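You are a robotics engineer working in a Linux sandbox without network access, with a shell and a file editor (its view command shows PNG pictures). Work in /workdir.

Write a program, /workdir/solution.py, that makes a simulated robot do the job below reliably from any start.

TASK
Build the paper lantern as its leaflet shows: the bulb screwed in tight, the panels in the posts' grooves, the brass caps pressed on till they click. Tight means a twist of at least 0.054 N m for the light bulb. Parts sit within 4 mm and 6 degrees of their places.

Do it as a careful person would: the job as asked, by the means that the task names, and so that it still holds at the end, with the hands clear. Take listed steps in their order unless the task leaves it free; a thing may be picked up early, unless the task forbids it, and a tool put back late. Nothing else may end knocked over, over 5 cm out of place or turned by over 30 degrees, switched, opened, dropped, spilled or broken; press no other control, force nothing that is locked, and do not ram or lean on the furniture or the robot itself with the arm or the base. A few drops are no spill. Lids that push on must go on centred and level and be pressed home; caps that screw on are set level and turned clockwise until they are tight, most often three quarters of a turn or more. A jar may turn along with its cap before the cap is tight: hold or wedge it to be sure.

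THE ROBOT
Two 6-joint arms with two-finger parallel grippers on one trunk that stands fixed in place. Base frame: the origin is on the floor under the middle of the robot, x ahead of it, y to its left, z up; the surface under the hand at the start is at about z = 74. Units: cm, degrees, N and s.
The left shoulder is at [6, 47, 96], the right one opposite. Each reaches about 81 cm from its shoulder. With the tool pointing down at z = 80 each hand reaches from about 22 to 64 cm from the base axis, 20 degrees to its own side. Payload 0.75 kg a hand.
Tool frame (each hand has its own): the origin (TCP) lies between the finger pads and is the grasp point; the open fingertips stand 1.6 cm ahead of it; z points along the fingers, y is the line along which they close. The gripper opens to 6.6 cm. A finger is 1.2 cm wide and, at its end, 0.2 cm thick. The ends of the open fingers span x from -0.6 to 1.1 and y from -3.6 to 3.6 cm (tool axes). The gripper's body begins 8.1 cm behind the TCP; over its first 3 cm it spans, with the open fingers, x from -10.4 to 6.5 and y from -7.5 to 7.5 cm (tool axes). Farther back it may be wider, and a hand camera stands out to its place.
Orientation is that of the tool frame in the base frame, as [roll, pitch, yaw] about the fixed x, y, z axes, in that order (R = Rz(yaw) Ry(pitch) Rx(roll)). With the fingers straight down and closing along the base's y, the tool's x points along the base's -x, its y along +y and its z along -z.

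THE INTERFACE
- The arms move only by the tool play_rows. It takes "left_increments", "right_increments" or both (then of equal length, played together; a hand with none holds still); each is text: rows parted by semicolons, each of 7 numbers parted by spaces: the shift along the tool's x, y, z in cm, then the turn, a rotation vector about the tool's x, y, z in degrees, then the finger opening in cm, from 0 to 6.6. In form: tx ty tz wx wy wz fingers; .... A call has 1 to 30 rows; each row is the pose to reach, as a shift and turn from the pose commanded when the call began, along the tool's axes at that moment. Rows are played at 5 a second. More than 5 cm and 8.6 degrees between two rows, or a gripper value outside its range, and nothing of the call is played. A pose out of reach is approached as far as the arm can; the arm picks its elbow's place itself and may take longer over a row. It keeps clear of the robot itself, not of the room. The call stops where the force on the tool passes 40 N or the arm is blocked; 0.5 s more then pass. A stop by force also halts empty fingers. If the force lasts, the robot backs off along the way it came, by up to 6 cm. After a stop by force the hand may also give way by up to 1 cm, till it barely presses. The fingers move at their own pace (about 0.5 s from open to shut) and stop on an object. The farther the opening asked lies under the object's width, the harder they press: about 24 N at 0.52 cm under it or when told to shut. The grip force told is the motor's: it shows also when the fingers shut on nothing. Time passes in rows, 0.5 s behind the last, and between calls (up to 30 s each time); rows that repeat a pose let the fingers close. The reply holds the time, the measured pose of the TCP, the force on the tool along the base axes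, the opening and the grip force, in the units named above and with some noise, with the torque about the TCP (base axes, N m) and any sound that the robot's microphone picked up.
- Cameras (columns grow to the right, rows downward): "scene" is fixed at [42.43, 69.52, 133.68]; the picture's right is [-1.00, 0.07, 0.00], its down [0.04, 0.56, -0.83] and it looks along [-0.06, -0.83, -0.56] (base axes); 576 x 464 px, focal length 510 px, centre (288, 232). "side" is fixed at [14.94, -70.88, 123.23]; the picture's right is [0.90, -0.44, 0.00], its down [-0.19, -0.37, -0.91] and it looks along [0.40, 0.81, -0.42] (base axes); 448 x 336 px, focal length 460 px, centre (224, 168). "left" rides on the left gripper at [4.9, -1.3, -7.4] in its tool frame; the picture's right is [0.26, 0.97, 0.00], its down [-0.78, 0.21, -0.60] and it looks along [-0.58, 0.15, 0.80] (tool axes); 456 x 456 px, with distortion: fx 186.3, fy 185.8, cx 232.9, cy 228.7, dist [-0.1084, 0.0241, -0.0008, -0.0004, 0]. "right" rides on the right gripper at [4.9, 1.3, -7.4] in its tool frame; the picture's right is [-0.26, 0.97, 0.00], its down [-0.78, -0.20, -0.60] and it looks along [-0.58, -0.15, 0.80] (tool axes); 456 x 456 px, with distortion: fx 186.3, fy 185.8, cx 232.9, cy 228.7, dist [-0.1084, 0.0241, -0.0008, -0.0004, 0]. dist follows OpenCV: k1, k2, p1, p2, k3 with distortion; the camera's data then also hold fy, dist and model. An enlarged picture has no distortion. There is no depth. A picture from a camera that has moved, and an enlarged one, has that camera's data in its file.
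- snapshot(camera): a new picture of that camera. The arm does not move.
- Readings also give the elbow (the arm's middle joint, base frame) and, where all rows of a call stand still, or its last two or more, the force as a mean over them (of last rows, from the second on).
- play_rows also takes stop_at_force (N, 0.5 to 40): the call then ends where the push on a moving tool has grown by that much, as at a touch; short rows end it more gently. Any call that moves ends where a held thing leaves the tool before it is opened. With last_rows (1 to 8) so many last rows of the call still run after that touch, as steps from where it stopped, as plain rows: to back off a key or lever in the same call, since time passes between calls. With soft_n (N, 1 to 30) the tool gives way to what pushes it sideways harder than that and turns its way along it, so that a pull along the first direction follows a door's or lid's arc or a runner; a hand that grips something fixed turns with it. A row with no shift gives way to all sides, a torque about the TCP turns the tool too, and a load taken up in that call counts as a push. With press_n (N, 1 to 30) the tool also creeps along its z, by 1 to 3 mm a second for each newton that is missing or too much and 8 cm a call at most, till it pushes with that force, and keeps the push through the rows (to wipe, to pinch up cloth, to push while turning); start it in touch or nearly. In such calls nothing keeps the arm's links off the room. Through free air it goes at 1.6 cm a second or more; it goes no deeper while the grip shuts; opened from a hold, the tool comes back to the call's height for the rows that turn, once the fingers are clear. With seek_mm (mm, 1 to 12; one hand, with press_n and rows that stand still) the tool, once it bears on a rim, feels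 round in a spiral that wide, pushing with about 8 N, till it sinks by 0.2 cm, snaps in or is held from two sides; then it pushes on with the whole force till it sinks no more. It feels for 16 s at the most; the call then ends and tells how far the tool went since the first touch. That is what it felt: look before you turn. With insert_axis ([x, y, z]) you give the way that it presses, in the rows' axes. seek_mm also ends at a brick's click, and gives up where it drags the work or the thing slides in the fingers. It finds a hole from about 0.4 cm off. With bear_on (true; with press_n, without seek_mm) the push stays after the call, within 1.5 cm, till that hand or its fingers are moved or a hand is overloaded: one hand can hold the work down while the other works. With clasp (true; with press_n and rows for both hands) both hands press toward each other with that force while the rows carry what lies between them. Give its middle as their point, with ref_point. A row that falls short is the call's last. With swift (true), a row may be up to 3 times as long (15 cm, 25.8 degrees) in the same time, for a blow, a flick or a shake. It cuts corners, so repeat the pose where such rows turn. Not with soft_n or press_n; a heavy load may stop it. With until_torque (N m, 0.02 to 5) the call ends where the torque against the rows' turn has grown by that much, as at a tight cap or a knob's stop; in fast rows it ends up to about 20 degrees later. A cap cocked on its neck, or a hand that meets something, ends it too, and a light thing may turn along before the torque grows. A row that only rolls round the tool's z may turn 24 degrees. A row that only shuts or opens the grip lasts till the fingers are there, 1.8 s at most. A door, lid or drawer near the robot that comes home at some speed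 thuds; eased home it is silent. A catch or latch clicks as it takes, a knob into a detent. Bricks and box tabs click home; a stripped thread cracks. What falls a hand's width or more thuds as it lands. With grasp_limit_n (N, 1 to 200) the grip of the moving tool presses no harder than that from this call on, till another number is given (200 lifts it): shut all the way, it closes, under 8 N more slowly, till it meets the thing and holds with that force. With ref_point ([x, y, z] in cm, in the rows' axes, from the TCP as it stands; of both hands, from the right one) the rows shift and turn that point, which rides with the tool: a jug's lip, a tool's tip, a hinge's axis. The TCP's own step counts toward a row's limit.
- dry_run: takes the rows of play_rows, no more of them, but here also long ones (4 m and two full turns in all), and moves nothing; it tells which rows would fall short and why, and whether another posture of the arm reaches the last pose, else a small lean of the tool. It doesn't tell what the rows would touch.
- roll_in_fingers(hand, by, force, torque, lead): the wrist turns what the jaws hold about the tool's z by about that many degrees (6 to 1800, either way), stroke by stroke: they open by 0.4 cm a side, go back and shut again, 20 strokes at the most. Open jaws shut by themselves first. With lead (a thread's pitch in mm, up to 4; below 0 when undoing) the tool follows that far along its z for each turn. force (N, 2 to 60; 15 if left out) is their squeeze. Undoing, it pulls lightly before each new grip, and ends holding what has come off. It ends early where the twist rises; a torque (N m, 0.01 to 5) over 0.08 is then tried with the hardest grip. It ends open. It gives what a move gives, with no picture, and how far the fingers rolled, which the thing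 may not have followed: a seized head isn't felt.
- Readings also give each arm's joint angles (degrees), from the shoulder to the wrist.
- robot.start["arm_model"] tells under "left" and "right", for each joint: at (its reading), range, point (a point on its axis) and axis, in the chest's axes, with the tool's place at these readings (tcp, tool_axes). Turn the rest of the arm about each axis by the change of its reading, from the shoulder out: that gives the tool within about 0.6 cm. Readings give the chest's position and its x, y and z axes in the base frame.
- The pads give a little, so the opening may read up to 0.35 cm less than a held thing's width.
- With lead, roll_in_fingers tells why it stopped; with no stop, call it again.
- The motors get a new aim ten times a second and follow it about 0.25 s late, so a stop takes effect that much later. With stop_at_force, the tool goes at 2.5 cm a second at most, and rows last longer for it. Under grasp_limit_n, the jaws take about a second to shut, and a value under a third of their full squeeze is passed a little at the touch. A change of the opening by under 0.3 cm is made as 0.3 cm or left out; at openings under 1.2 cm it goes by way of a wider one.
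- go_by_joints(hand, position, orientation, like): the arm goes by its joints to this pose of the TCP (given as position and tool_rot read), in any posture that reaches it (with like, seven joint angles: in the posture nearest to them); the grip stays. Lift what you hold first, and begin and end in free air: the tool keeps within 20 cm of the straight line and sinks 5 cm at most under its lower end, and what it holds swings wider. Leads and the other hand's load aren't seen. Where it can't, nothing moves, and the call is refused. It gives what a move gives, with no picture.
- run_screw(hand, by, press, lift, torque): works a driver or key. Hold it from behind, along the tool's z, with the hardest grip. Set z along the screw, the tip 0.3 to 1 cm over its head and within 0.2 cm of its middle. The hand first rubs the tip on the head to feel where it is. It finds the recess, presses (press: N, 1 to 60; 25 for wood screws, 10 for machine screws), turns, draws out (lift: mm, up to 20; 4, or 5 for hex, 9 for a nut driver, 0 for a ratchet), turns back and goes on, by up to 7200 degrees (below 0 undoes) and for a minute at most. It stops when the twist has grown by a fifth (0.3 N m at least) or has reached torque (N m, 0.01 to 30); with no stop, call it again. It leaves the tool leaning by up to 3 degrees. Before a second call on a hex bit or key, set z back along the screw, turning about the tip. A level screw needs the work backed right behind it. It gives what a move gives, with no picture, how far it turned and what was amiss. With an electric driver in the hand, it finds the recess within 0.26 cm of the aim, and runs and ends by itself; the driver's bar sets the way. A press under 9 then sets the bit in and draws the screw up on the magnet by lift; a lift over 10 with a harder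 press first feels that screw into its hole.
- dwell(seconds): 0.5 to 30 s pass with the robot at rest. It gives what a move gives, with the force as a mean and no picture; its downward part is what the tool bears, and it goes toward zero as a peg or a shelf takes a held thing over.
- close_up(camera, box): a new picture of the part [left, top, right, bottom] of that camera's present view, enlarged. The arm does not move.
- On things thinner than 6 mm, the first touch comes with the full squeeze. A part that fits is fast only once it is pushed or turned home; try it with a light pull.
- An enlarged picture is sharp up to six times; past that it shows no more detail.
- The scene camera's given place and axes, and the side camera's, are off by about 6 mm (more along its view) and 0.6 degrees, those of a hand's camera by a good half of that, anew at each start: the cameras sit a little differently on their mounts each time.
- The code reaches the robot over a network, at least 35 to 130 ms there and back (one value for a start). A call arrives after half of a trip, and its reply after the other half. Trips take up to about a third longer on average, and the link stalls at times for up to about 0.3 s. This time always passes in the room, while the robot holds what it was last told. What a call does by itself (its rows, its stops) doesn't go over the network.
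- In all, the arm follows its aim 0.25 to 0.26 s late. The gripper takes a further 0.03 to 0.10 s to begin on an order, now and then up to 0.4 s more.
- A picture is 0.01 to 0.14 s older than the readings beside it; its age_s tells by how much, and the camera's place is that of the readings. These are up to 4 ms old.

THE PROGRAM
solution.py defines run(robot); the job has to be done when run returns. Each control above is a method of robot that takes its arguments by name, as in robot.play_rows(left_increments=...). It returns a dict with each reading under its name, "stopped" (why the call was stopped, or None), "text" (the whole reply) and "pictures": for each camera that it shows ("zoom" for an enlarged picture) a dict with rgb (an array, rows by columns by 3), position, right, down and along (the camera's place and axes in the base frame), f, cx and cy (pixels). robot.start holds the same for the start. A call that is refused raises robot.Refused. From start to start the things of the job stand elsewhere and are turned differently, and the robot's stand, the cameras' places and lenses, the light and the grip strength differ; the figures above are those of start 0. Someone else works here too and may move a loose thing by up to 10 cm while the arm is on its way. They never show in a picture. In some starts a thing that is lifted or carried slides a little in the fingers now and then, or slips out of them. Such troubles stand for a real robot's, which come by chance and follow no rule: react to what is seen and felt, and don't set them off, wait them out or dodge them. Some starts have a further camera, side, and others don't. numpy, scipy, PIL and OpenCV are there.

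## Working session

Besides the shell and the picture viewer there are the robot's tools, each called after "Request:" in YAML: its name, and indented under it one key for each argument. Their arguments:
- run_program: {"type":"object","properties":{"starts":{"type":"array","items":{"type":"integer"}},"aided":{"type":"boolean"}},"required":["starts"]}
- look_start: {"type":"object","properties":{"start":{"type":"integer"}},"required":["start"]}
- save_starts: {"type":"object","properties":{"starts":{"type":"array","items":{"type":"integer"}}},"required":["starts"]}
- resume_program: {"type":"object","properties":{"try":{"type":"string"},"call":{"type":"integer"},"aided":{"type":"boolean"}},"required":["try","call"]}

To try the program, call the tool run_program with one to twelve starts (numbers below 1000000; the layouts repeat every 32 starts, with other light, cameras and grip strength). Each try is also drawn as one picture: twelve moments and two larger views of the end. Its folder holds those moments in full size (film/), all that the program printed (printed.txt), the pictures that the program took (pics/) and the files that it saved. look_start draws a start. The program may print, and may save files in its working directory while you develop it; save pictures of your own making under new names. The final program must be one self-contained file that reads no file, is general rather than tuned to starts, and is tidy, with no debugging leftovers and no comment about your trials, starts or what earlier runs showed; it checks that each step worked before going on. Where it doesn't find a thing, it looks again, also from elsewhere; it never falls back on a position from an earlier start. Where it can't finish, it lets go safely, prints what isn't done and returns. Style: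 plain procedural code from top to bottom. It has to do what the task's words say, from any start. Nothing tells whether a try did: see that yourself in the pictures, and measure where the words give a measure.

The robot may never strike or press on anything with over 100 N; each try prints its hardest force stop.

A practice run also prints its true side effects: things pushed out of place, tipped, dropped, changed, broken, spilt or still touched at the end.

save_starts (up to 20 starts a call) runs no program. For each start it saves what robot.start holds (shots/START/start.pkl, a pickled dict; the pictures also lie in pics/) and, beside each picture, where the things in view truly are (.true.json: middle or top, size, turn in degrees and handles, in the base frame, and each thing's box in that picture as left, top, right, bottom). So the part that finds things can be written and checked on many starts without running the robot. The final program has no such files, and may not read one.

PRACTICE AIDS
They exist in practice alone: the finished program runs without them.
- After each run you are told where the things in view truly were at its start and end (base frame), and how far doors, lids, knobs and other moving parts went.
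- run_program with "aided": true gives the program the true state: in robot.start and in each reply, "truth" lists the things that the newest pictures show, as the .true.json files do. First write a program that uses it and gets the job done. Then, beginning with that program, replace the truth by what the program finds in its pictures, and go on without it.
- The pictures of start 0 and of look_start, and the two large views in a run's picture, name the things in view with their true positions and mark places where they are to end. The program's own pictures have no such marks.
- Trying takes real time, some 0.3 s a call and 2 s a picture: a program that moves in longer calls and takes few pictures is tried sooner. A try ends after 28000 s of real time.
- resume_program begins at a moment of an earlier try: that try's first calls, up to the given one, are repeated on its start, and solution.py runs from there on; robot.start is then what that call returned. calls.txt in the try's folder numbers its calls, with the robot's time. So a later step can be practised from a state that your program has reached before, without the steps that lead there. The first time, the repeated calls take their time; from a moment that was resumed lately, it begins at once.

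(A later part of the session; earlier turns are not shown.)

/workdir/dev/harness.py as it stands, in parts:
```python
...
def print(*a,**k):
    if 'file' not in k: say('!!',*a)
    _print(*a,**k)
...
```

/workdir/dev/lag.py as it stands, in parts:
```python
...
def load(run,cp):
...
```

View /tmp/m.png

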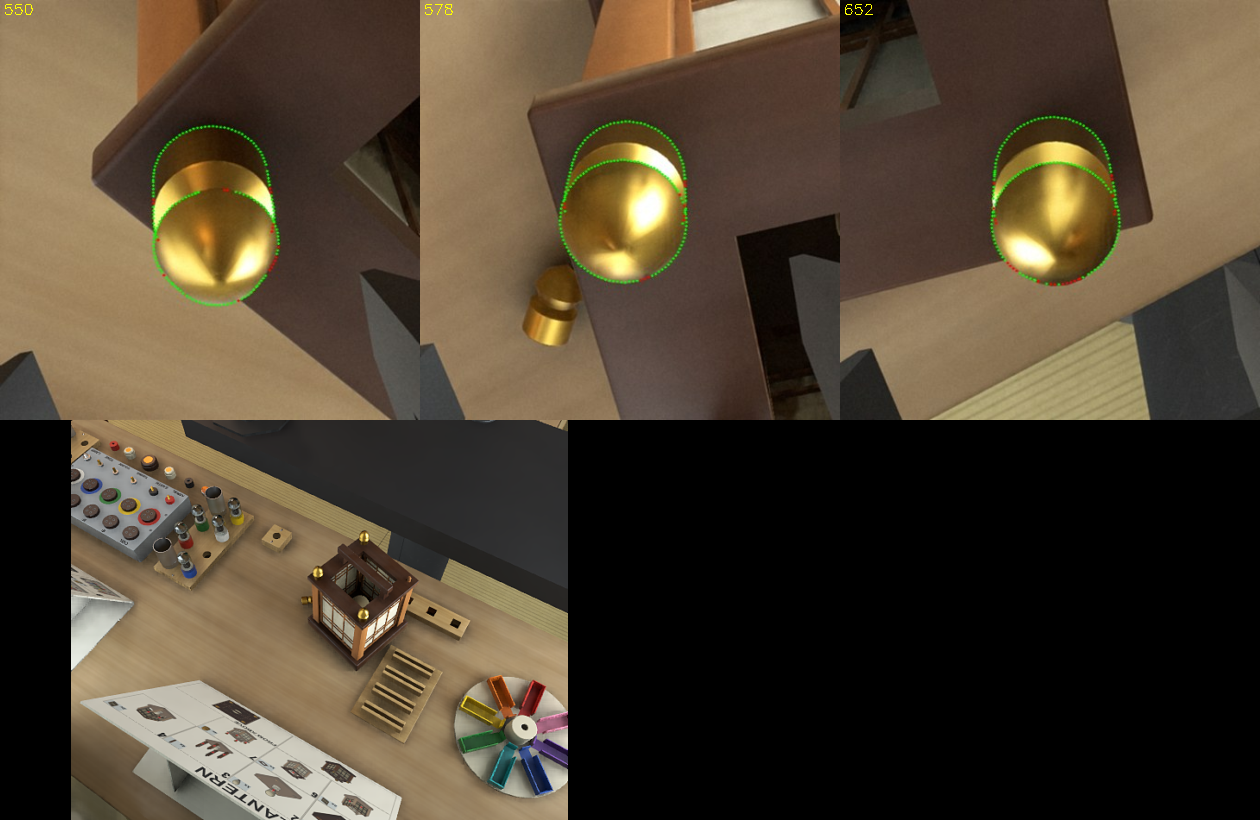

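```bash
cd /workdir
cat > /tmp/tw.py <<'E'
import pickle,sys,numpy as np
run,a,b=sys.argv[1],int(sys.argv[2]),int(sys.argv[3])
for n,k,kw,r in pickle.load(open(f'/workdir/runs/{run}/calls.pkl','rb')):
    if a<=n<=b:
        h='left' if 'left_increments' in kw else 'right'
        rows=kw.get(h+'_increments','').split(';')
        print(n,h,len(rows),'last',np.array(rows[-1].split(),float).round(1) if rows[0] else '',kw.get('grasp_limit_n',''),'tq',r[h+'_ft_torque'],'F',r[h+'_force'],'w',r[h+'_width'],r[h+'_grasp_force'],'J6',r[h+'_joint angles'][-1])
E
python3 /tmp/tw.py 026_start0 205 240 | cut -c1-200; ./lg 026_start0 see | awk -F'[][ ]' '$2>=204 && $2<=260' | cut -c1-150
```

```text
205 right 5 last [ 1.7  0.3 -6.3 -0.8  1.9 -0.4  5.7]  tq [0.02, -0.14, -0.04] F [7.1, 8.0, -2.9] w 5.68 0.0 J6 114.1
207 right 29 last [  -9.3  -24.8  -48.3   28.6  -17.7 -149.8    5.7]  tq [0.16, -0.03, 0.05] F [1.6, 1.7, 2.6] w 5.68 0.2 J6 -0.1
208 left 21 last [-29.7   9.8  41.  -16.4  13.3 -98.9   5.7]  tq [0.1, 0.14, -0.01] F [-5.9, 6.5, 0.5] w 5.76 0.0 J6 90.7
210 left 3 last [ 0.   0.4  1.9 -0.8  0.3 -0.2  5.7]  tq [0.14, 0.07, 0.02] F [2.3, -3.0, 3.4] w 5.76 0.1 J6 90.9
211 left 3 last [-0.1 -0.   2.8  0.  -0.1 -0.1  5.7]  tq [0.13, 0.07, -0.01] F [2.1, -1.0, 2.1] w 5.76 0.1 J6 90.9
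212 left 3 last [0. 0. 0. 0. 0. 0. 0.] 9 tq [-0.16, -0.25, 0.01] F [-8.4, 7.8, 1.6] w 3.41 7.0 J6 91.1
213 left 1 last [ 0.1  0.1  0.3 -0.3 -0.5  0.3  0. ]  tq [-0.26, -0.11, 0.02] F [-7.9, 6.4, 5.4] w 3.41 6.7 J6 91.4
214 left 16 last [  0.   0.   0.   0.  -0. 180.   0.]  tq [0.09, 0.09, 0.0] F [4.2, -4.5, 5.0] w 3.41 7.5 J6 -88.6
215 left 3 last [ 0.  -0.   0.   0.   0.   0.   5.4]  tq [-0.11, -0.08, -0.02] F [-3.8, 2.7, -0.1] w 5.41 0.0 J6 -88.6
216 left 14 last [   0.    -0.     0.     0.     0.  -180.     5.4]  tq [-0.15, -0.08, -0.03] F [-2.5, 1.6, 0.7] w 5.41 0.1 J6 90.8
218 left 2 last [ 0.3 -0.8 -2.1  3.   0.3  0.1  5.4]  tq [0.03, -0.03, -0.02] F [1.7, -0.3, -3.5] w 5.41 0.0 J6 90.9
219 left 1 last [ 0.1  0.4  0.3 -0.8  0.1 -0.1  5.4]  tq [-0.08, -0.13, -0.03] F [7.7, -8.5, -2.3] w 5.41 0.0 J6 91.0
220 left 3 last [0. 0. 0. 0. 0. 0. 0.] 9.0 tq [-0.12, -0.09, 0.0] F [-3.0, 3.1, -0.4] w 3.41 7.0 J6 91.4
221 left 16 last [  0.   0.   0.   0.  -0. 180.   0.]  tq [0.1, 0.17, 0.03] F [1.3, -1.8, -1.3] w 3.41 7.3 J6 -88.3
222 left 3 last [0.  0.  0.  0.  0.  0.  5.4]  tq [0.12, 0.07, 0.02] F [7.5, -8.0, -0.3] w 5.41 0.1 J6 -88.4
223 left 14 last [   0.     0.     0.     0.     0.  -180.     5.4]  tq [0.11, 0.18, -0.05] F [11.3, -10.9, -0.7] w 5.41 0.1 J6 91.1
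225 left 2 last [-0.1  0.2  1.5 -1.5 -0.4  0.   5.4]  tq [-0.05, 0.02, 0.02] F [-8.1, 8.3, 1.3] w 5.41 0.1 J6 91.3
226 left 3 last [-0.  0.  0.  0.  0.  0.  0.] 9.0 tq [0.2, 0.15, -0.02] F [9.2, -8.0, 6.3] w 3.41 7.2 J6 91.5
227 left 16 last [ -0.   0.   0.   0.  -0. 180.   0.]  tq [-0.07, -0.09, 0.0] F [-5.5, 7.0, 0.0] w 3.41 7.2 J6 -88.4
228 left 3 last [0.  0.  0.  0.  0.  0.  5.4]  tq [-0.04, -0.05, 0.01] F [-0.4, 1.7, -0.2] w 5.41 0.1 J6 -88.4
229 left 14 last [   0.     0.     0.     0.     0.  -180.     5.4]  tq [0.07, 0.12, 0.01] F [5.6, -4.9, 1.3] w 5.41 0.0 J6 91.1
232 left 3 last [-0.  0.  0.  0.  0.  0.  0.] 9.0 tq [-0.1, -0.16, 0.0] F [-8.0, 9.1, 0.0] w 3.41 7.5 J6 91.4
233 left 16 last [ -0.   0.   0.   0.  -0. 180.   0.]  tq [0.17, 0.19, 0.04] F [5.5, -5.8, 0.7] w 3.41 6.6 J6 -88.3
234 left 3 last [0.  0.  0.  0.  0.  0.  5.4]  tq [-0.06, -0.08, 0.01] F [0.2, 1.3, -0.5] w 5.41 0.0 J6 -88.3
235 left 14 last [   0.     0.     0.     0.     0.  -180.     5.4]  tq [-0.1, -0.14, 0.02] F [-6.0, 6.2, -1.1] w 5.41 0.1 J6 91.3
237 left 3 last [-0.  0.  0.  0.  0.  0.  0.] 9.0 tq [-0.14, -0.16, -0.04] F [-8.0, 8.9, 0.3] w 3.42 7.8 J6 91.5
238 left 16 last [ -0.   0.   0.   0.  -0. 180.   0.]  tq [0.25, 0.13, 0.01] F [9.2, -10.3, 3.6] w 3.41 7.3 J6 -88.2
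239 left 3 last [0.  0.  0.  0.  0.  0.  5.4]  tq [-0.04, -0.02, 0.01] F [0.4, -0.5, 0.0] w 5.41 0.1 J6 -88.2
240 left 14 last [   0.     0.     0.     0.     0.  -180.     5.4]  tq [0.1, 0.13, -0.03] F [3.8, -3.2, 1.0] w 5.41 0.0 J6 91.3
[206 387s]    see 206 right base q0.89 n308 s4  [-0.05 -0.05  0.12] [-0.1 -0.1 -0. ]
[206 387s]    see 206 right bulb q0.91 n92 s1  [-0.05 -0.02  0.09] [-0.3  0.1  0.5]
[206 387s]   -> is_seated bulb 0 True mm [-0.5 -0.   0.9] deg [ -0.2   0.1 -14.5]
[206 387s] CHECKPOINT fit_next 1
[206 387s] ===== screw_bulb
[209 399s]    see 209 left bulb q0.92 n208 s3  [-0.01  0.09  0.09] [0.2 0.2 0. ]
[217 415s]    see 217 left base q0.84 n289 s1  [-0.03 -0.    0.02] [-0.1 -0.   0.1]
[217 415s]    see 217 left bulb q0.90 n97 s1  [ 0.02 -0.   -0.19] [-0.3 -0.2  0. ]
[224 428s]    see 224 left base q0.10 n297 s0 REJECTED [0.03 0.04 0.  ] [-0.   0.  -0.1]
[224 428s]    see 224 left bulb q0.87 n94 s1  [-0.1   0.02 -0.  ] [-0.3 -0.1 -0.2]
[230 442s]    see 230 left base q0.11 n301 s1 REJECTED [ 0.03  0.07 -0.01] [ 0.   0.  -1.9]
[230 442s]    see 230 left bulb q0.89 n90 s1  [ 0.01  0.07 -0.15] [ 0.4  0.  -0. ]
[231 442s]    see 231 scene base q0.13 n606 s1 REJECTED [ 0.07  0.02 -0.  ] [0.  0.  0.5]
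[231 442s]    see 231 scene bulb q0.75 n67 s8  [ 0.09 -0.01 -0.14] [0.2 0.1 0.1]
[236 455s]    see 236 left base q0.12 n299 s4 REJECTED [-0.03  0.05  0.  ] [-0.1  0.  -3.9]
[236 455s]    see 236 left bulb q0.91 n92 s1  [ 0.02  0.01 -0.23] [-0.4 -0.3  0.1]
[241 468s]    see 241 left base q0.08 n297 s2 REJECTED [ 0.09  0.07 -0.  ] [ 0. -0. -2.]
[241 468s]    see 241 left bulb q0.90 n89 s2  [ 0.1   0.07 -0.1 ] [ 0.5  0.3 -0.3]
[242 468s]    see 242 scene base q0.13 n607 s1 REJECTED [-0.03  0.03  0.  ] [-0.  -0.  -0.6]
[242 468s]    see 242 scene bulb q0.76 n67 s1  [-0.03 -0.01  0.03] [0.1 0.1 0. ]
[248 481s]    see 248 left base q0.09 n289 s2 REJECTED [-0.02 -0.12  0.01] [-0.   0.  -2.2]
[248 481s]    see 248 left bulb q0.89 n88 s1  [ 0.03 -0.09 -0.13] [-0.3 -0.1 -0.2]
[249 481s]    see 249 scene base q0.12 n588 s1 REJECTED [0.02 0.05 0.  ] [-0.  -0.   0.3]
[249 481s]    see 249 scene bulb q0.82 n67 s0  [ 0.    0.   -0.03] [0.  0.1 0. ]
[256 495s]    see 256 left base q0.12 n296 s5 REJECTED [-0.22 -0.03  0.04] [-0.   0.  -6.5]
[256 495s]    see 256 left bulb q0.93 n92 s4  [-0.18 -0.09  0.1 ] [-0.1 -0.6 -1.1]
[257 495s]    see 257 scene base q0.12 n562 s1 REJECTED [-0.06  0.02  0.  ] [-0.  -0.  -1.6]
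[257 495s]    see 257 scene bulb q0.82 n68 s3  [ 0.02 -0.02 -0.06] [0.1 0.3 0. ]
[258 497s] CHECKPOINT screw_bulb 1
[258 497s] ===== fit_next post
[258 497s] pick_up right post 1 lean 40 az 91 at [-0.23  0.   11.19] [36.02  8.27 74.06] yaw -88.7 tilt 0.1
```

```bash
cd /workdir && python3 /tmp/tw.py 026_start3 205 272 | awk '$3>8' | cut -c1-200; ./lg 026_start3 see | awk -F'[][ ]' '$2>=204 && $2<=272' | cut -c1-150
```

```text
205 right 25 last [   2.1  -36.   -37.1   22.1  -34.  -123.3    5.7]  tq [0.18, -0.04, 0.05] F [3.0, 1.6, 3.6] w 5.68 0.0 J6 0.5
206 left 21 last [-30.6  -3.5  41.1 -17.5  12.5 -97.6   5.7]  tq [0.18, 0.07, 0.02] F [-8.1, 11.8, 0.1] w 5.76 0.0 J6 101.0
212 left 10 last [  0.   0.   0.  -0.  -0. 100.   0.]  tq [0.02, -0.02, 0.07] F [3.7, -5.6, 4.0] w 3.34 7.4 J6 1.6
218 left 10 last [ -0.   0.   0.  -0.  -0. 100.   0.]  tq [0.11, -0.06, 0.04] F [2.8, -2.5, -1.7] w 3.4 6.7 J6 1.7
224 left 10 last [  0.  -0.   0.   0.   0. 100.   0.]  tq [0.19, 0.06, 0.0] F [4.2, -5.5, -0.5] w 3.25 8.1 J6 1.6
230 left 10 last [  0.   0.   0.   0.   0. 100.   0.]  tq [-0.07, -0.17, -0.03] F [-1.1, 1.8, -1.8] w 3.4 7.6 J6 1.7
235 left 10 last [  0.   0.   0.   0.   0. 100.   0.]  tq [-0.1, -0.19, 0.01] F [-2.2, 2.5, -1.2] w 3.4 7.6 J6 1.7
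240 left 10 last [  0.   0.   0.   0.   0. 100.   0.]  tq [0.26, 0.04, 0.05] F [5.0, -8.9, 0.9] w 3.4 7.6 J6 1.7
246 left 10 last [  0.   0.   0.   0.  -0. 100.   0.]  tq [0.19, 0.14, 0.07] F [4.9, -6.9, 3.8] w 3.15 6.7 J6 1.8
252 left 10 last [  0.   0.   0.   0.   0. 100.   0.]  tq [0.2, 0.02, 0.05] F [0.8, -0.4, -1.0] w 3.36 7.3 J6 1.9
258 left 10 last [  0.   0.   0.  -0.   0. 100.   0.]  tq [0.05, 0.0, 0.02] F [-1.3, 3.5, -0.9] w 3.34 7.3 J6 1.6
263 left 10 last [  0.   0.   0.  -0.   0. 100.   0.]  tq [0.11, 0.16, 0.07] F [-1.5, 2.8, 0.3] w 3.36 8.2 J6 1.9
268 left 10 last [  0.   0.   0.  -0.   0. 100.   0.]  tq [0.23, 0.03, 0.16] F [3.0, -3.9, -1.0] w 3.31 7.4 J6 2.3
[204 378s]    see 204 right base q0.89 n387 s1  [ 0.03 -0.   -0.04] [ 0. -0.  0.]
[204 378s]    see 204 right bulb q0.89 n118 s2  [-0.05 -0.03  0.11] [-0.2  0.3  0. ]
[204 378s]   -> is_seated bulb 0 True mm [ 0.4 -0.4  1.1] deg [ -0.4   0.1 105. ]
[204 378s] CHECKPOINT fit_next 1
[204 378s] ===== screw_bulb
[207 388s]    see 207 left bulb q0.88 n201 s1  [-0.01  0.06  0.02] [ 0.2 -0.1  0.1]
[215 401s]    see 215 left base q0.74 n326 s3  [-0.    0.1   0.05] [ 0.1 -0.  -0.2]
[215 401s]    see 215 left bulb q0.87 n95 s1  [ 0.03  0.   -0.16] [-0.5 -0.2 -0. ]
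[221 411s]    see 221 left base q0.71 n346 s11  [ 0.1  -0.29  0.  ] [ 0.1 -0.  -2. ]
[221 411s]    see 221 left bulb q0.88 n91 s0  [ 0.    0.   -0.07] [ 0.  -0.1 -0. ]
[227 421s]    see 227 left base q0.70 n339 s1  [-0.03  0.03  0.04] [ 0.  -0.  -0.3]
[227 421s]    see 227 left bulb q0.86 n96 s0  [ 0.    0.   -0.08] [ 0.  -0.1  0. ]
[233 431s]    see 233 left base q0.52 n313 s11 WIDER [ 0.07  0.09 -0.15] [  0.1   0.1 -10.5]
[233 431s]    see 233 left bulb q0.87 n91 s3  [-0.03  0.05  0.05] [-0.7 -0.1  0.1]
[238 440s]    see 238 left base q0.73 n325 s14  [-0.13 -0.07  0.1 ] [-0.1 -0.1 -0.5]
[238 440s]    see 238 left bulb q0.90 n91 s1  [ 0.02 -0.01 -0.14] [0.9 0.3 0. ]
[243 449s]    see 243 left base q0.70 n319 s2 WIDER [-0.03  0.    0.01] [-0.  -0.  -9.3]
[243 449s]    see 243 left bulb q0.90 n93 s0  [ 0.   -0.02 -0.08] [-0.1 -0.2 -0. ]
[249 459s]    see 249 left base q0.70 n281 s5  [-0.06  0.21  0.  ] [-0.  -0.   0.8]
[249 459s]    see 249 left bulb q0.91 n94 s1  [ 0.03 -0.01 -0.09] [-0.  -0.3  0. ]
[255 469s]    see 255 left base q0.73 n326 s0  [-0.02  0.04  0.01] [-0.  -0.  -0.2]
[255 469s]    see 255 left bulb q0.92 n93 s0  [-0.01  0.01 -0.07] [ 0.2  0.3 -0. ]
[261 479s]    see 261 left base q0.72 n311 s0  [0.04 0.   0.  ] [-0. -0.  0.]
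[261 479s]    see 261 left bulb q0.87 n92 s0  [ 0.01  0.   -0.07] [-0.  -0.2  0.1]
[266 488s]    see 266 left base q0.71 n310 s0  [ 0.04 -0.01  0.01] [-0. -0. -0.]
[266 488s]    see 266 left bulb q0.90 n92 s0  [-0.   -0.   -0.08] [-0.1  0.1  0. ]
[271 497s]    see 271 left base q0.70 n308 s0  [-0.05  0.01  0.01] [-0.  -0.  -0.1]
[271 497s]    see 271 left bulb q0.91 n92 s0  [-0.    0.   -0.08] [ 0.1 -0.1 -0. ]
[272 499s] CHECKPOINT screw_bulb 1
[272 499s] ===== fit_next post
[272 499s] pick_up left post 3 lean 40 az 2 at [-0.   -0.23 11.19] [30.56 13.04 74.06] yaw 91.7 tilt 0.1
```

```bash
cd /workdir && ./lg 026_start0 see | awk -F'[][ ]' '$2>=70 && $2<=192' | grep -v REJECTED | cut -c1-150 | sed -n '/COMPARE/,$p' | head -120
```

```text
[84 176s] COMPARE layout 0 base 0.8/-0 bulb 1.2/-2<<< frame 0.8/0 post1 0.7/1 post2 0.6/2 post3 0.8/2 post4 0.6/1 panel1 0.8/0 panel2 0.8/0 panel3 0.9
[84 176s] CHECKPOINT surveyed
[84 176s]   -> choose_site [46.08  5.48 74.05] yaw 0.0 tilt 0.0 cpu 56
[84 176s] ===== set_base 
[84 176s] slide_base [50.06  0.93 73.97] yaw 93.7 tilt 0.1 -> [46.08  5.48 73.97] yaw 90.0 tilt 0.1
[86 200s]    see 86 right base q0.69 n519 s6  [-0.05  0.08  0.08] [0.1 0.1 0. ]
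[90 205s]   -> ease_in mm [0.2 0.5 0.1] deg [-0.2 -0.3  0.5] F [0.  0.  1.5] read [ 7.4  7.4 -5.3]
[91 206s]   -> ease_in mm [0.5 0.8 0.1] deg [-0.1 -0.3  0.9] F [0.  0.  1.5] read [10.5  8.5 -5. ]
[92 207s]   -> ease_in mm [0.7 1.  0.1] deg [-0.3 -0.3  0.4] F [0.  0.  1.5] read [10.2  8.5 -5.3]
[93 208s]   -> ease_in mm [0.7 1.5 0.1] deg [-0.2 -0.1  0.7] F [0.  0.  1.5] read [ 5.4  4.7 -4.8]
[94 209s]   -> ease_in mm [-9.1 -8.8 -0.2] deg [-0.  -0.  -1.1] F [0.  0.  1.5] read [ -9.9 -12.8   0.9]
[95 210s]   -> ease_in mm [-16.9 -19.5  -0.4] deg [ 0.1  0.2 -2.8] F [0.  0.  1.5] read [-4.8 -9.7 -1. ]
[96 211s]   -> ease_in mm [-17.  -21.1  -1.7] deg [-0.2  0.4 -2.4] F [0.  0.  1.5] read [ 1.9 -2.8 -2.9]
[97 212s]   -> ease_in mm [-17.8 -23.5  -1.5] deg [-0.   0.3 -2.8] F [0.  0.  1.5] read [ -5.1 -11.    1.8]
[98 213s]   -> ease_in mm [-18.7 -26.4  -1.3] deg [-0.3 -0.3 -3.3] F [0.  0.  1.5] read [17.9 12.2 -7.3]
[99 214s]   -> ease_in mm [-20.5 -28.8  -1.5] deg [-0.2 -0.3 -3.8] F [0.  0.  1.5] read [13.3  7.2 -8. ]
[100 215s]   -> ease_in mm [-22.2 -31.2  -1.5] deg [-0.2 -0.3 -4.3] F [0.  0.  1.5] read [17.  10.6 -7.6]
[101 216s]   -> ease_in mm [-24.1 -31.9  -1.5] deg [-0.2 -0.3 -4.4] F [0.  0.  1.5] read [ 8.6  0.4 -3.6]
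[102 218s]   -> ease_in mm [-0.7  0.5 -1.8] deg [0.2 0.3 0.1] F [0. 0. 0.] read [-4.4 -4.2  4.5]
[102 218s] let_go right base [46.38  5.2  73.79] yaw 89.8 tilt 0.3 lean 30 az 75
[105 222s]    see 105 scene base q0.70 n796 s6  [-0.44  0.17  0.04] [-0.1  0.   9. ]
[106 222s]    see 106 side base q0.66 n429 s4  [-0.03  0.03 -0.04] [-0.   0.  -0.1]
[106 222s]   -> slide_base [46.26  4.83 73.97] yaw 98.6 tilt 0.1
[106 222s] slide_base [46.26  4.83 73.97] yaw 98.6 tilt 0.1 -> [46.08  5.48 73.97] yaw 90.0 tilt 0.1
[109 233s]    see 109 left base q0.67 n377 s6  [-0.07  0.08  0.2 ] [-0.1  0.1 -0. ]
[113 238s]   -> ease_in mm [ 0.4 -0.3  0. ] deg [-0.2 -0.   1.3] F [0.  0.  1.5] read [  7.2 -10.2  -3.1]
[114 240s]   -> ease_in mm [ 0.9 -0.9  0.1] deg [-0.2  0.1  0.5] F [0.  0.  1.5] read [  9.  -11.   -3.5]
[115 241s]   -> ease_in mm [ 1.3 -1.5  0.1] deg [-0.2  0.   0.8] F [0.  0.  1.5] read [  8.5 -10.9  -4.8]
[116 242s]   -> ease_in mm [ 1.9 -1.7  0.3] deg [-0.4  0.1  0.7] F [0.  0.  1.5] read [  8.2 -10.6  -4.1]
[117 242s]   -> ease_in mm [ 0.7 -2.5  0.3] deg [-0.5  0.1  0.4] F [0.  0.  1.5] read [  9.4 -11.7  -4. ]
[118 243s]   -> ease_in mm [-1.6 -3.6  0.5] deg [-0.7  0.3 -0.5] F [0.  0.  1.5] read [ 10.3 -13.1  -7.2]
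[119 244s]   -> ease_in mm [ 0.2 -4.4  0.8] deg [-0.7 -0.  -1.1] F [0.  0.  1.5] read [ 11.6 -13.6  -6.5]
[120 245s]   -> ease_in mm [ 2.  -5.5  0.9] deg [-0.9 -0.  -1.2] F [0.  0.  1.5] read [ 11.8 -12.4  -7.4]
[121 246s]   -> ease_in mm [-0.1  0.3  0.8] deg [-0.2 -0.  -0.3] F [0. 0. 0.] read [-9.4 11.   4.6]
[121 246s] let_go left base [46.19  5.68 74.06] yaw 89.4 tilt 0.2 lean 15 az -1
[124 249s]    see 124 scene base q0.64 n672 s4  [ 0.04 -0.06  0.03] [-0.   0.   9.2]
[125 249s]    see 125 side base q0.71 n561 s4  [-0.02  0.02 -0.02] [-0.1  0.  -0.1]
[125 249s]   -> slide_base [46.28  5.74 73.98] yaw 98.8 tilt 0.1
[125 249s] slide_base [46.28  5.74 73.98] yaw 98.8 tilt 0.1 -> [46.08  5.48 73.98] yaw 90.0 tilt 0.1
[128 259s]    see 128 left base q0.84 n431 s7  [-0.15 -0.22  0.25] [-0.2  0.3  0. ]
[132 264s]   -> ease_in mm [-0.  -0.1 -0.1] deg [-0.   0.1  0.8] F [0.  0.  1.5] read [ 6.5 -8.2 -1.5]
[133 265s]   -> ease_in mm [ 0.3 -0.5  0.1] deg [-0.1 -0.   0.6] F [0.  0.  1.5] read [ 2.4 -3.1 -4.5]
[134 266s]   -> ease_in mm [ 0.7 -1.4  0.2] deg [-0.1  0.1  0.2] F [0.  0.  1.5] read [ 5.6 -6.6 -5.4]
[135 267s]   -> ease_in mm [ 1.2 -2.3  0.1] deg [-0.4  0.1  0.1] F [0.  0.  1.5] read [ 13.8 -14.6  -5.4]
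[136 268s]   -> ease_in mm [ 4.2 -3.7  0.7] deg [-0.2 -0.1 -0.2] F [0.  0.  1.5] read [-3.2  5.8 -9.1]
[137 269s]   -> ease_in mm [ 7.2 -5.7  0.4] deg [-0.3 -0.3 -0.4] F [0.  0.  1.5] read [-9.  11.3  1.9]
[138 270s]   -> ease_in mm [10.6 -8.   0.4] deg [-0.3 -0.5 -0.6] F [0.  0.  1.5] read [-10.9  13.8   2.1]
[139 271s]   -> ease_in mm [ 13.2 -11.2   0.5] deg [-0.3 -0.6 -0.5] F [0.  0.  1.5] read [-7.8 12.5  1.3]
[140 272s]   -> ease_in mm [ 16.1 -14.1   0.5] deg [-0.4 -0.8 -0.3] F [0.  0.  1.5] read [-8.2 16.1  2.2]
[141 273s]   -> ease_in mm [ 17.4 -17.1   0.4] deg [-0.4 -0.7  0.4] F [0.  0.  1.5] read [-6.9 12.6  1. ]
[142 274s]   -> ease_in mm [ 19.3 -19.8   0.5] deg [-0.4 -0.8  0.9] F [0.  0.  1.5] read [10.8 -2.6 -4.1]
[143 274s]   -> ease_in mm [ 21.3 -22.8   0.6] deg [-0.9 -0.7  1.3] F [0.  0.  1.5] read [13.4 -4.5 -3.2]
[144 276s]   -> ease_in mm [-0.3  0.3  0.5] deg [-0.2 -0.1 -0.5] F [0. 0. 0.] read [-7.1  6.1  4.3]
[144 276s] let_go left base [46.5   5.7  74.02] yaw 90.1 tilt 0.2 lean -1 az 31
[147 279s]    see 147 scene base q0.65 n710 s3  [-0.07  0.16  0.02] [-0.   0.   9.1]
[148 279s]    see 148 side base q0.69 n559 s2  [-0.02  0.01 -0.02] [-0.   0.  -0.1]
[148 279s]   -> slide_base [46.37  5.65 73.98] yaw 99.6 tilt 0.0
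[148 279s] slide_base [46.37  5.65 73.98] yaw 99.6 tilt 0.0 -> [46.08  5.48 73.98] yaw 90.0 tilt 0.0
[150 285s]    see 150 left base q0.83 n388 s1  [-0.03 -0.01  0.01] [0.  0.1 0. ]
[154 290s]   -> ease_in mm [-0.1 -0.2 -0.3] deg [ 0.  -0.1  1.5] F [0.  0.  1.5] read [ 7.1 -8.1  7.8]
[155 291s]   -> ease_in mm [-0.5 -0.2 -0.3] deg [-0.1  0.   1.5] F [0.  0.  1.5] read [ 11.1 -12.6  -1.4]
[156 292s]   -> ease_in mm [-0.3 -0.4 -0.1] deg [-0.1 -0.   1.3] F [0.  0.  1.5] read [ 9.1 -8.8 -3.4]
[157 293s]   -> ease_in mm [ 0.5 -0.7 -0.1] deg [-0.1  0.   0.8] F [0.  0.  1.5] read [ 12.1 -12.5  -5.3]
[158 294s]   -> ease_in mm [ 1.6 -1.6 -0.1] deg [-0.1  0.   0.4] F [0.  0.  1.5] read [-0.5  1.7 -3.9]
[159 295s]   -> ease_in mm [ 3.  -3.1 -0.1] deg [-0.2 -0.  -0. ] F [0.  0.  1.5] read [-0.1  0.5 -4.8]
[160 296s]   -> ease_in mm [ 4.6 -5.2 -0.1] deg [-0.3 -0.  -0.5] F [0.  0.  1.5] read [ 14.1 -13.6  -4. ]
[161 297s]   -> ease_in mm [ 6.6 -7.8  0. ] deg [-0.5  0.1 -0.8] F [0.  0.  1.5] read [ 17.2 -14.7  -6. ]
[162 297s]   -> ease_in mm [  9.2 -10.3   0.6] deg [-0.4 -0.2 -0.4] F [0.  0.  1.5] read [ 1.3  2.6 -7.1]
[163 298s]   -> ease_in mm [ 11.4 -12.6   0.9] deg [-0.6 -0.2 -0.1] F [0.  0.  1.5] read [-4.3  9.7 -4.8]
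[164 299s]   -> ease_in mm [ 13.7 -14.9   0.3] deg [-0.4 -0.4  0.6] F [0.  0.  1.5] read [-6.9 12.9 -1. ]
[165 300s]   -> ease_in mm [ 16.2 -17.3   0.3] deg [-0.4 -0.6  1.2] F [0.  0.  1.5] read [-4.   9.9  0.2]
[166 302s]   -> ease_in mm [-0.2 -0.2  0.2] deg [-0.2 -0.3 -0.1] F [0. 0. 0.] read [-1.5  0.9  4.9]
[166 302s] let_go left base [46.46  5.79 74.  ] yaw 90.7 tilt 0.4 lean -1 az 59
[169 305s]    see 169 scene base q0.69 n744 s4  [-0.06  0.04  0.03] [-0.   0.   9.1]
[170 305s]    see 170 side base q0.71 n574 s2  [-0.03  0.01 -0.03] [-0.  0. -0.]
[170 305s]   -> slide_base [46.39  5.73 73.98] yaw 99.9 tilt 0.0
[170 305s] CHECKPOINT set_base 0
[170 305s] ===== fit_next bulb
[170 305s] pick_up right bulb lean 6 az -143 at [-0.34  0.    2.86] [ 43.15 -17.    74.81] yaw -109.7 tilt 75.3
[173 322s]    see 173 right bulb q0.63 n239 s1 WIDER [ 0.21 -0.06  0.39] [-2.2  0.6  0.5]
[178 328s]    see 178 right bulb q0.59 n163 s3  [-0.4  -0.01  0.11] [-0.6  5.2  0.6]
[178 328s]   -> line_up None sd 0.151 mm [ 430.8 -175.1  794.7] deg [ 73.2  56.4 -88.3]
[178 328s]   -> pick_up width 2.59
[178 328s] put_down right [43.73 -9.42 74.86] yaw 180.0 tilt 79.0
[179 328s]    see 179 scene base q0.74 n648 s1  [ 0.01 -0.01  0.01] [ 0. -0.  0.]
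[180 328s]    see 180 side frame q0.65 n484 s8  [-0.05  0.04 -0.04] [ 0.1  0.1 -0.1]
[184 350s]    see 184 scene bulb q0.73 n78 s5  [ 0.44 -0.11  0.05] [-0.9 -2.6 -0.1]
[184 350s]   -> line_up None sd 0.142 mm [435.1 -92.6 788.6] deg [ 110.7    1.2 -141.2]
[185 352s]   -> hover mm [ 0.6  0.4 -0.6] deg [-0.1  0.   0.1]
[186 353s]   -> ease_in mm [1.1 0.8 0.5] deg [-0.  -0.1  0.1] F [-0. -0. -1.] read [0.9 0.6 3.1]
[186 353s] let_go right bulb [43.66 -9.5  74.76] yaw -180.0 tilt 78.9 lean 4 az 177
[189 356s]    see 189 right bulb q0.61 n245 s1  [0.08 0.08 0.08] [-0.1 -0.8  0.2]
[189 356s] pick_up right bulb lean 38 az 0 at [-0.49  0.    5.41] [43.66 -9.47 74.85] yaw -179.9 tilt 78.3
[192 367s]    see 192 right bulb q0.86 n226 s11  [-0.06  0.03  0.18] [-0.1  0.7 -0.8]
```

```bash
cd /workdir && ./lg 026_start3 see | awk -F'[][ ]' '$2>=78 && $2<=187' | grep -v REJECTED | cut -c1-150 | sed -n '/slide_base/,$p' | head -70
```

```text
[95 228s] slide_base [53.01 -2.35 73.99] yaw 18.6 tilt 0.1 -> [40.49  1.47 73.99] yaw 0.0 tilt 0.1
[97 235s]    see 97 right base q0.70 n606 s3  [-0.05 -0.04  0.05] [-0.   0.   0.1]
[102 242s]   -> ease_in mm [ 5.4 -6.3 -0.1] deg [ 0.1 -0.5 -0.2] F [0.  0.  1.5] read [14.1  9.2 -5. ]
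[103 243s]   -> ease_in mm [ 13.  -16.3   0. ] deg [ 0.2 -0.5 -1.4] F [0.  0.  1.5] read [15.6  8.3 -7.4]
[104 244s]   -> ease_in mm [ 19.5 -21.4  -0.5] deg [ 0.2 -0.3 -2.9] F [0.  0.  1.5] read [15.2  8.3 -6.7]
[105 246s]   -> ease_in mm [ 20.5 -20.5  -1.2] deg [-0.  -0.3 -2.7] F [0.  0.  1.5] read [12.9  5.3 -5.6]
[106 247s]   -> ease_in mm [ 20.5 -18.4  -2.8] deg [-0.2 -0.1 -2.5] F [0.  0.  1.5] read [13.2  8.6 -7.7]
[107 248s]   -> ease_in mm [ 22.8 -20.6  -2.9] deg [-0.2  0.  -3. ] F [0.  0.  1.5] read [12.8  7.2 -7.2]
[108 250s]   -> ease_in mm [ 29.2 -24.5  -2.9] deg [-0.1 -0.  -4. ] F [0.  0.  1.5] read [10.3  1.9 -6.3]
[109 251s]   -> ease_in mm [ 36.6 -28.8  -2.9] deg [-0.2 -0.  -4.3] F [0.  0.  1.5] read [13.7  4.  -7.8]
[110 252s]   -> ease_in mm [ 38.  -32.4  -2.7] deg [-0.4 -0.1 -4.9] F [0.  0.  1.5] read [  1.  -14.7  -1.4]
[111 253s]   -> ease_in mm [ 37.5 -35.9  -2.8] deg [-0.9  0.2 -4.5] F [0.  0.  1.5] read [ -3.5 -22.1   3.9]
[112 254s]   -> ease_in mm [ 37.3 -37.6  -2.9] deg [-0.9  0.3 -4.5] F [0.  0.  1.5] read [ -6.6 -24.8   6.4]
[113 254s]   -> ease_in mm [ 37.3 -37.6  -2.9] deg [-0.9  0.3 -4.5] F [0.  0.  1.5] read [ -5.4 -25.4   6.6]
[114 257s]   -> ease_in mm [ 0.4 -1.5 -2.7] deg [ 0.2  0.  -0.4] F [0. 0. 0.] read [10.1 12.  -7. ]
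[114 257s] let_go right base [41.55  0.87 73.72] yaw -0.3 tilt 0.2 lean 30 az 60
[118 259s]    see 118 side base q0.64 n559 s9  [-0.28 -0.6   0.02] [-0.1 -0.1 15. ]
[119 259s]    see 119 left base q0.67 n210 s4  [ 0.17  0.19 -0.06] [-0.   0.   0.3]
[119 259s]   -> slide_base [41.27  0.51 73.99] yaw 15.1 tilt 0.1
[119 259s] slide_base [41.27  0.51 73.99] yaw 15.1 tilt 0.1 -> [40.49  1.47 73.99] yaw 0.0 tilt 0.1
[121 265s]    see 121 right base q0.61 n466 s1  [ 0.05 -0.   -0.03] [ 0.   0.1 -0.1]
[125 270s]   -> ease_in mm [ 0.3  0.6 -0.1] deg [ 0.1 -0.2  0.9] F [0.  0.  1.5] read [11.  11.4 -4. ]
[126 271s]   -> ease_in mm [0.5 1.8 0.2] deg [ 0.2 -0.2 -0. ] F [0.  0.  1.5] read [11.8 14.2 -5.2]
[127 272s]   -> ease_in mm [0.4 2.5 0.3] deg [ 0.5 -0.2 -0.1] F [0.  0.  1.5] read [12.2 14.5 -5.6]
[128 273s]   -> ease_in mm [0.1 1.9 0.3] deg [ 0.4 -0.1 -0.3] F [0.  0.  1.5] read [11.2 14.8 -6.3]
[129 274s]   -> ease_in mm [ 2.1 -0.6  0.4] deg [ 0.4 -0.1 -0.6] F [0.  0.  1.5] read [-6.8 -8.3 -1.6]
[130 275s]   -> ease_in mm [ 5.2 -5.   0.5] deg [ 0.1  0.2 -1.1] F [0.  0.  1.5] read [ -6.7 -11.9  -0.1]
[131 275s]   -> ease_in mm [ 10.2 -10.    0.3] deg [-0.3  0.2 -2. ] F [0.  0.  1.5] read [ -8.7 -16.1   4.1]
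[132 276s]   -> ease_in mm [ 16.8 -14.8   0.2] deg [-0.4  0.3 -2.6] F [0.  0.  1.5] read [ -7.8 -16.4   3.7]
[133 277s]   -> ease_in mm [ 22.8 -19.7   0.2] deg [-0.5  0.3 -3.4] F [0.  0.  1.5] read [ -3.9 -13.6   9.3]
[134 278s]   -> ease_in mm [ 28.5 -25.    0.3] deg [-0.8  0.3 -4. ] F [0.  0.  1.5] read [ -6.5 -17.    3.2]
[135 278s]   -> ease_in mm [ 34.2 -30.3   0.4] deg [-0.9  0.2 -4.7] F [0.  0.  1.5] read [  0.4 -12.9   3.8]
[136 279s]   -> ease_in mm [ 36.4 -35.5   0.3] deg [-1.1  0.2 -5.3] F [0.  0.  1.5] read [ -7.6 -24.8   5.2]
[137 282s]   -> ease_in mm [-0.   0.8 -0. ] deg [ 0.  -0.2 -0.4] F [0. 0. 0.] read [ 8.  12.2 -2.5]
[137 282s] let_go right base [41.39  0.89 73.98] yaw -1.3 tilt 0.2 lean 15 az 88
[141 284s]    see 141 side base q0.65 n563 s4 WIDER [-0.05 -0.09  0.02] [-0.1 -0.  16.7]
[142 284s]    see 142 left base q0.63 n214 s1  [ 0.04  0.04 -0.03] [-0.   0.   0.1]
[142 284s]   -> slide_base [41.37  0.78 73.98] yaw 15.8 tilt 0.0
[142 284s] slide_base [41.37  0.78 73.98] yaw 15.8 tilt 0.0 -> [40.49  1.47 73.98] yaw 0.0 tilt 0.0
[144 290s]    see 144 right base q0.61 n494 s1  [0.06 0.01 0.08] [ 0.1 -0.1 -0.1]
[148 295s]   -> ease_in mm [0.1 0.6 0.1] deg [ 0.5 -0.2  0.2] F [0.  0.  1.5] read [10.3  6.1 -7.3]
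[149 296s]   -> ease_in mm [0.  1.7 0.3] deg [ 0.4  0.  -0.3] F [0.  0.  1.5] read [ 9.3  8.3 -6.8]
[150 297s]   -> ease_in mm [0.1 3.3 0.6] deg [ 0.5 -0.1 -0.3] F [0.  0.  1.5] read [ 9.6  9.4 -7.1]
[151 299s]   -> ease_in mm [0.1 2.2 0.8] deg [ 0.4 -0.2  0.1] F [0.  0.  1.5] read [ 9.2  9.7 -8. ]
[152 299s]   -> ease_in mm [2.5 0.3 0.8] deg [ 0.4 -0.2 -0.4] F [0.  0.  1.5] read [10.2  7.8 -7.9]
[153 300s]   -> ease_in mm [ 6.4 -3.4  0.9] deg [ 0.2 -0.2 -1. ] F [0.  0.  1.5] read [ 7.7  5.2 -8.6]
[154 301s]   -> ease_in mm [11.8 -8.   0.9] deg [ 0.2 -0.2 -1.6] F [0.  0.  1.5] read [ 0.8 -4.8 -1.6]
[155 302s]   -> ease_in mm [ 18.4 -12.5   0.7] deg [ 0.1 -0.2 -2.6] F [0.  0.  1.5] read [-1.7 -8.2 -1.4]
[156 303s]   -> ease_in mm [ 24.1 -17.1   0.8] deg [-0.1 -0.2 -3.3] F [0.  0.  1.5] read [ 0.7 -6.5  1.1]
[157 303s]   -> ease_in mm [ 29.8 -21.7   0.9] deg [-0.  -0.1 -3.9] F [0.  0.  1.5] read [-0.5 -9.7  1.3]
[158 304s]   -> ease_in mm [ 35.4 -26.5   0.9] deg [-0.  -0.1 -4.6] F [0.  0.  1.5] read [  0.1 -11.1   1.5]
[159 305s]   -> ease_in mm [ 36.9 -29.7   0.8] deg [-0.  -0.1 -5.1] F [0.  0.  1.5] read [ -1.  -13.8   2.6]
[160 307s]   -> ease_in mm [-0.1  0.1  0.5] deg [-0.1 -0.2 -0. ] F [0. 0. 0.] read [ 0.4 -1.5  8.1]
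[160 307s] let_go right base [41.38  1.04 74.03] yaw -0.8 tilt 0.2 lean 45 az 89
[163 310s]    see 163 scene base q0.62 n580 s3 WIDER [-0.04 -0.23 -0.  ] [-0.1 -0.  16. ]
[164 310s]    see 164 side base q0.66 n419 s1  [ 0.01  0.01 -0.02] [-0.  -0.   0.1]
[164 310s]   -> slide_base [41.36  0.79 73.97] yaw 15.4 tilt 0.1
[164 310s] slide_base [41.36  0.79 73.97] yaw 15.4 tilt 0.1 -> [40.49  1.47 73.97] yaw 0.0 tilt 0.1
[167 322s]    see 167 left base q0.84 n441 s4  [-0.04  0.04  0.08] [ 0.  -0.1 -0.2]
[172 328s]   -> ease_in mm [-0.2 -1.8 -0.6] deg [-0.4 -0.3  1.6] F [0.  0.  1.5] read [  9.7 -16.1  -5.8]
[173 329s]   -> ease_in mm [ 0.3 -2.7 -0.5] deg [-0.3 -0.3  2.5] F [0.  0.  1.5] read [ 11.1 -15.7  -5.6]
[174 330s]   -> ease_in mm [ 0.1 -1.6 -0.2] deg [-0.2 -0.   1.3] F [0.  0.  1.5] read [ 12.6 -19.   -4.9]
[175 331s]   -> ease_in mm [ 0.8 -0.9  0. ] deg [-0.1 -0.2  1.5] F [0.  0.  1.5] read [-4.2  5.2  1.6]
[176 333s]   -> ease_in mm [ 2.5 -0.6  0.3] deg [-0.3 -0.6  0.3] F [0.  0.  1.5] read [ 12.8 -19.3  -4.8]
[177 334s]   -> ease_in mm [3.3 0.8 0.1] deg [-0.1 -0.4 -0.2] F [0.  0.  1.5] read [ 12.7 -18.2  -5.9]
[178 334s]   -> ease_in mm [6.1 0.8 0.1] deg [-0.1 -0.4 -0.6] F [0.  0.  1.5] read [ 14.3 -17.2  -6.2]
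[179 335s]   -> ease_in mm [8.5 2.3 0.6] deg [-0.  -0.5 -0.2] F [0.  0.  1.5] read [ 14.3 -17.3  -5.9]
[180 336s]   -> ease_in mm [10.8  3.6  0.8] deg [-0.2 -0.7  0.2] F [0.  0.  1.5] read [ 16.5 -18.4  -6.8]
[181 337s]   -> ease_in mm [11.4  5.4  0.7] deg [-0.1 -0.8  0.8] F [0.  0.  1.5] read [ 15.3 -17.3  -6. ]
[182 338s]   -> ease_in mm [-1.5  0.1  1. ] deg [0.2 0.2 0.1] F [0. 0. 0.] read [-10.2  15.7   3.4]
```

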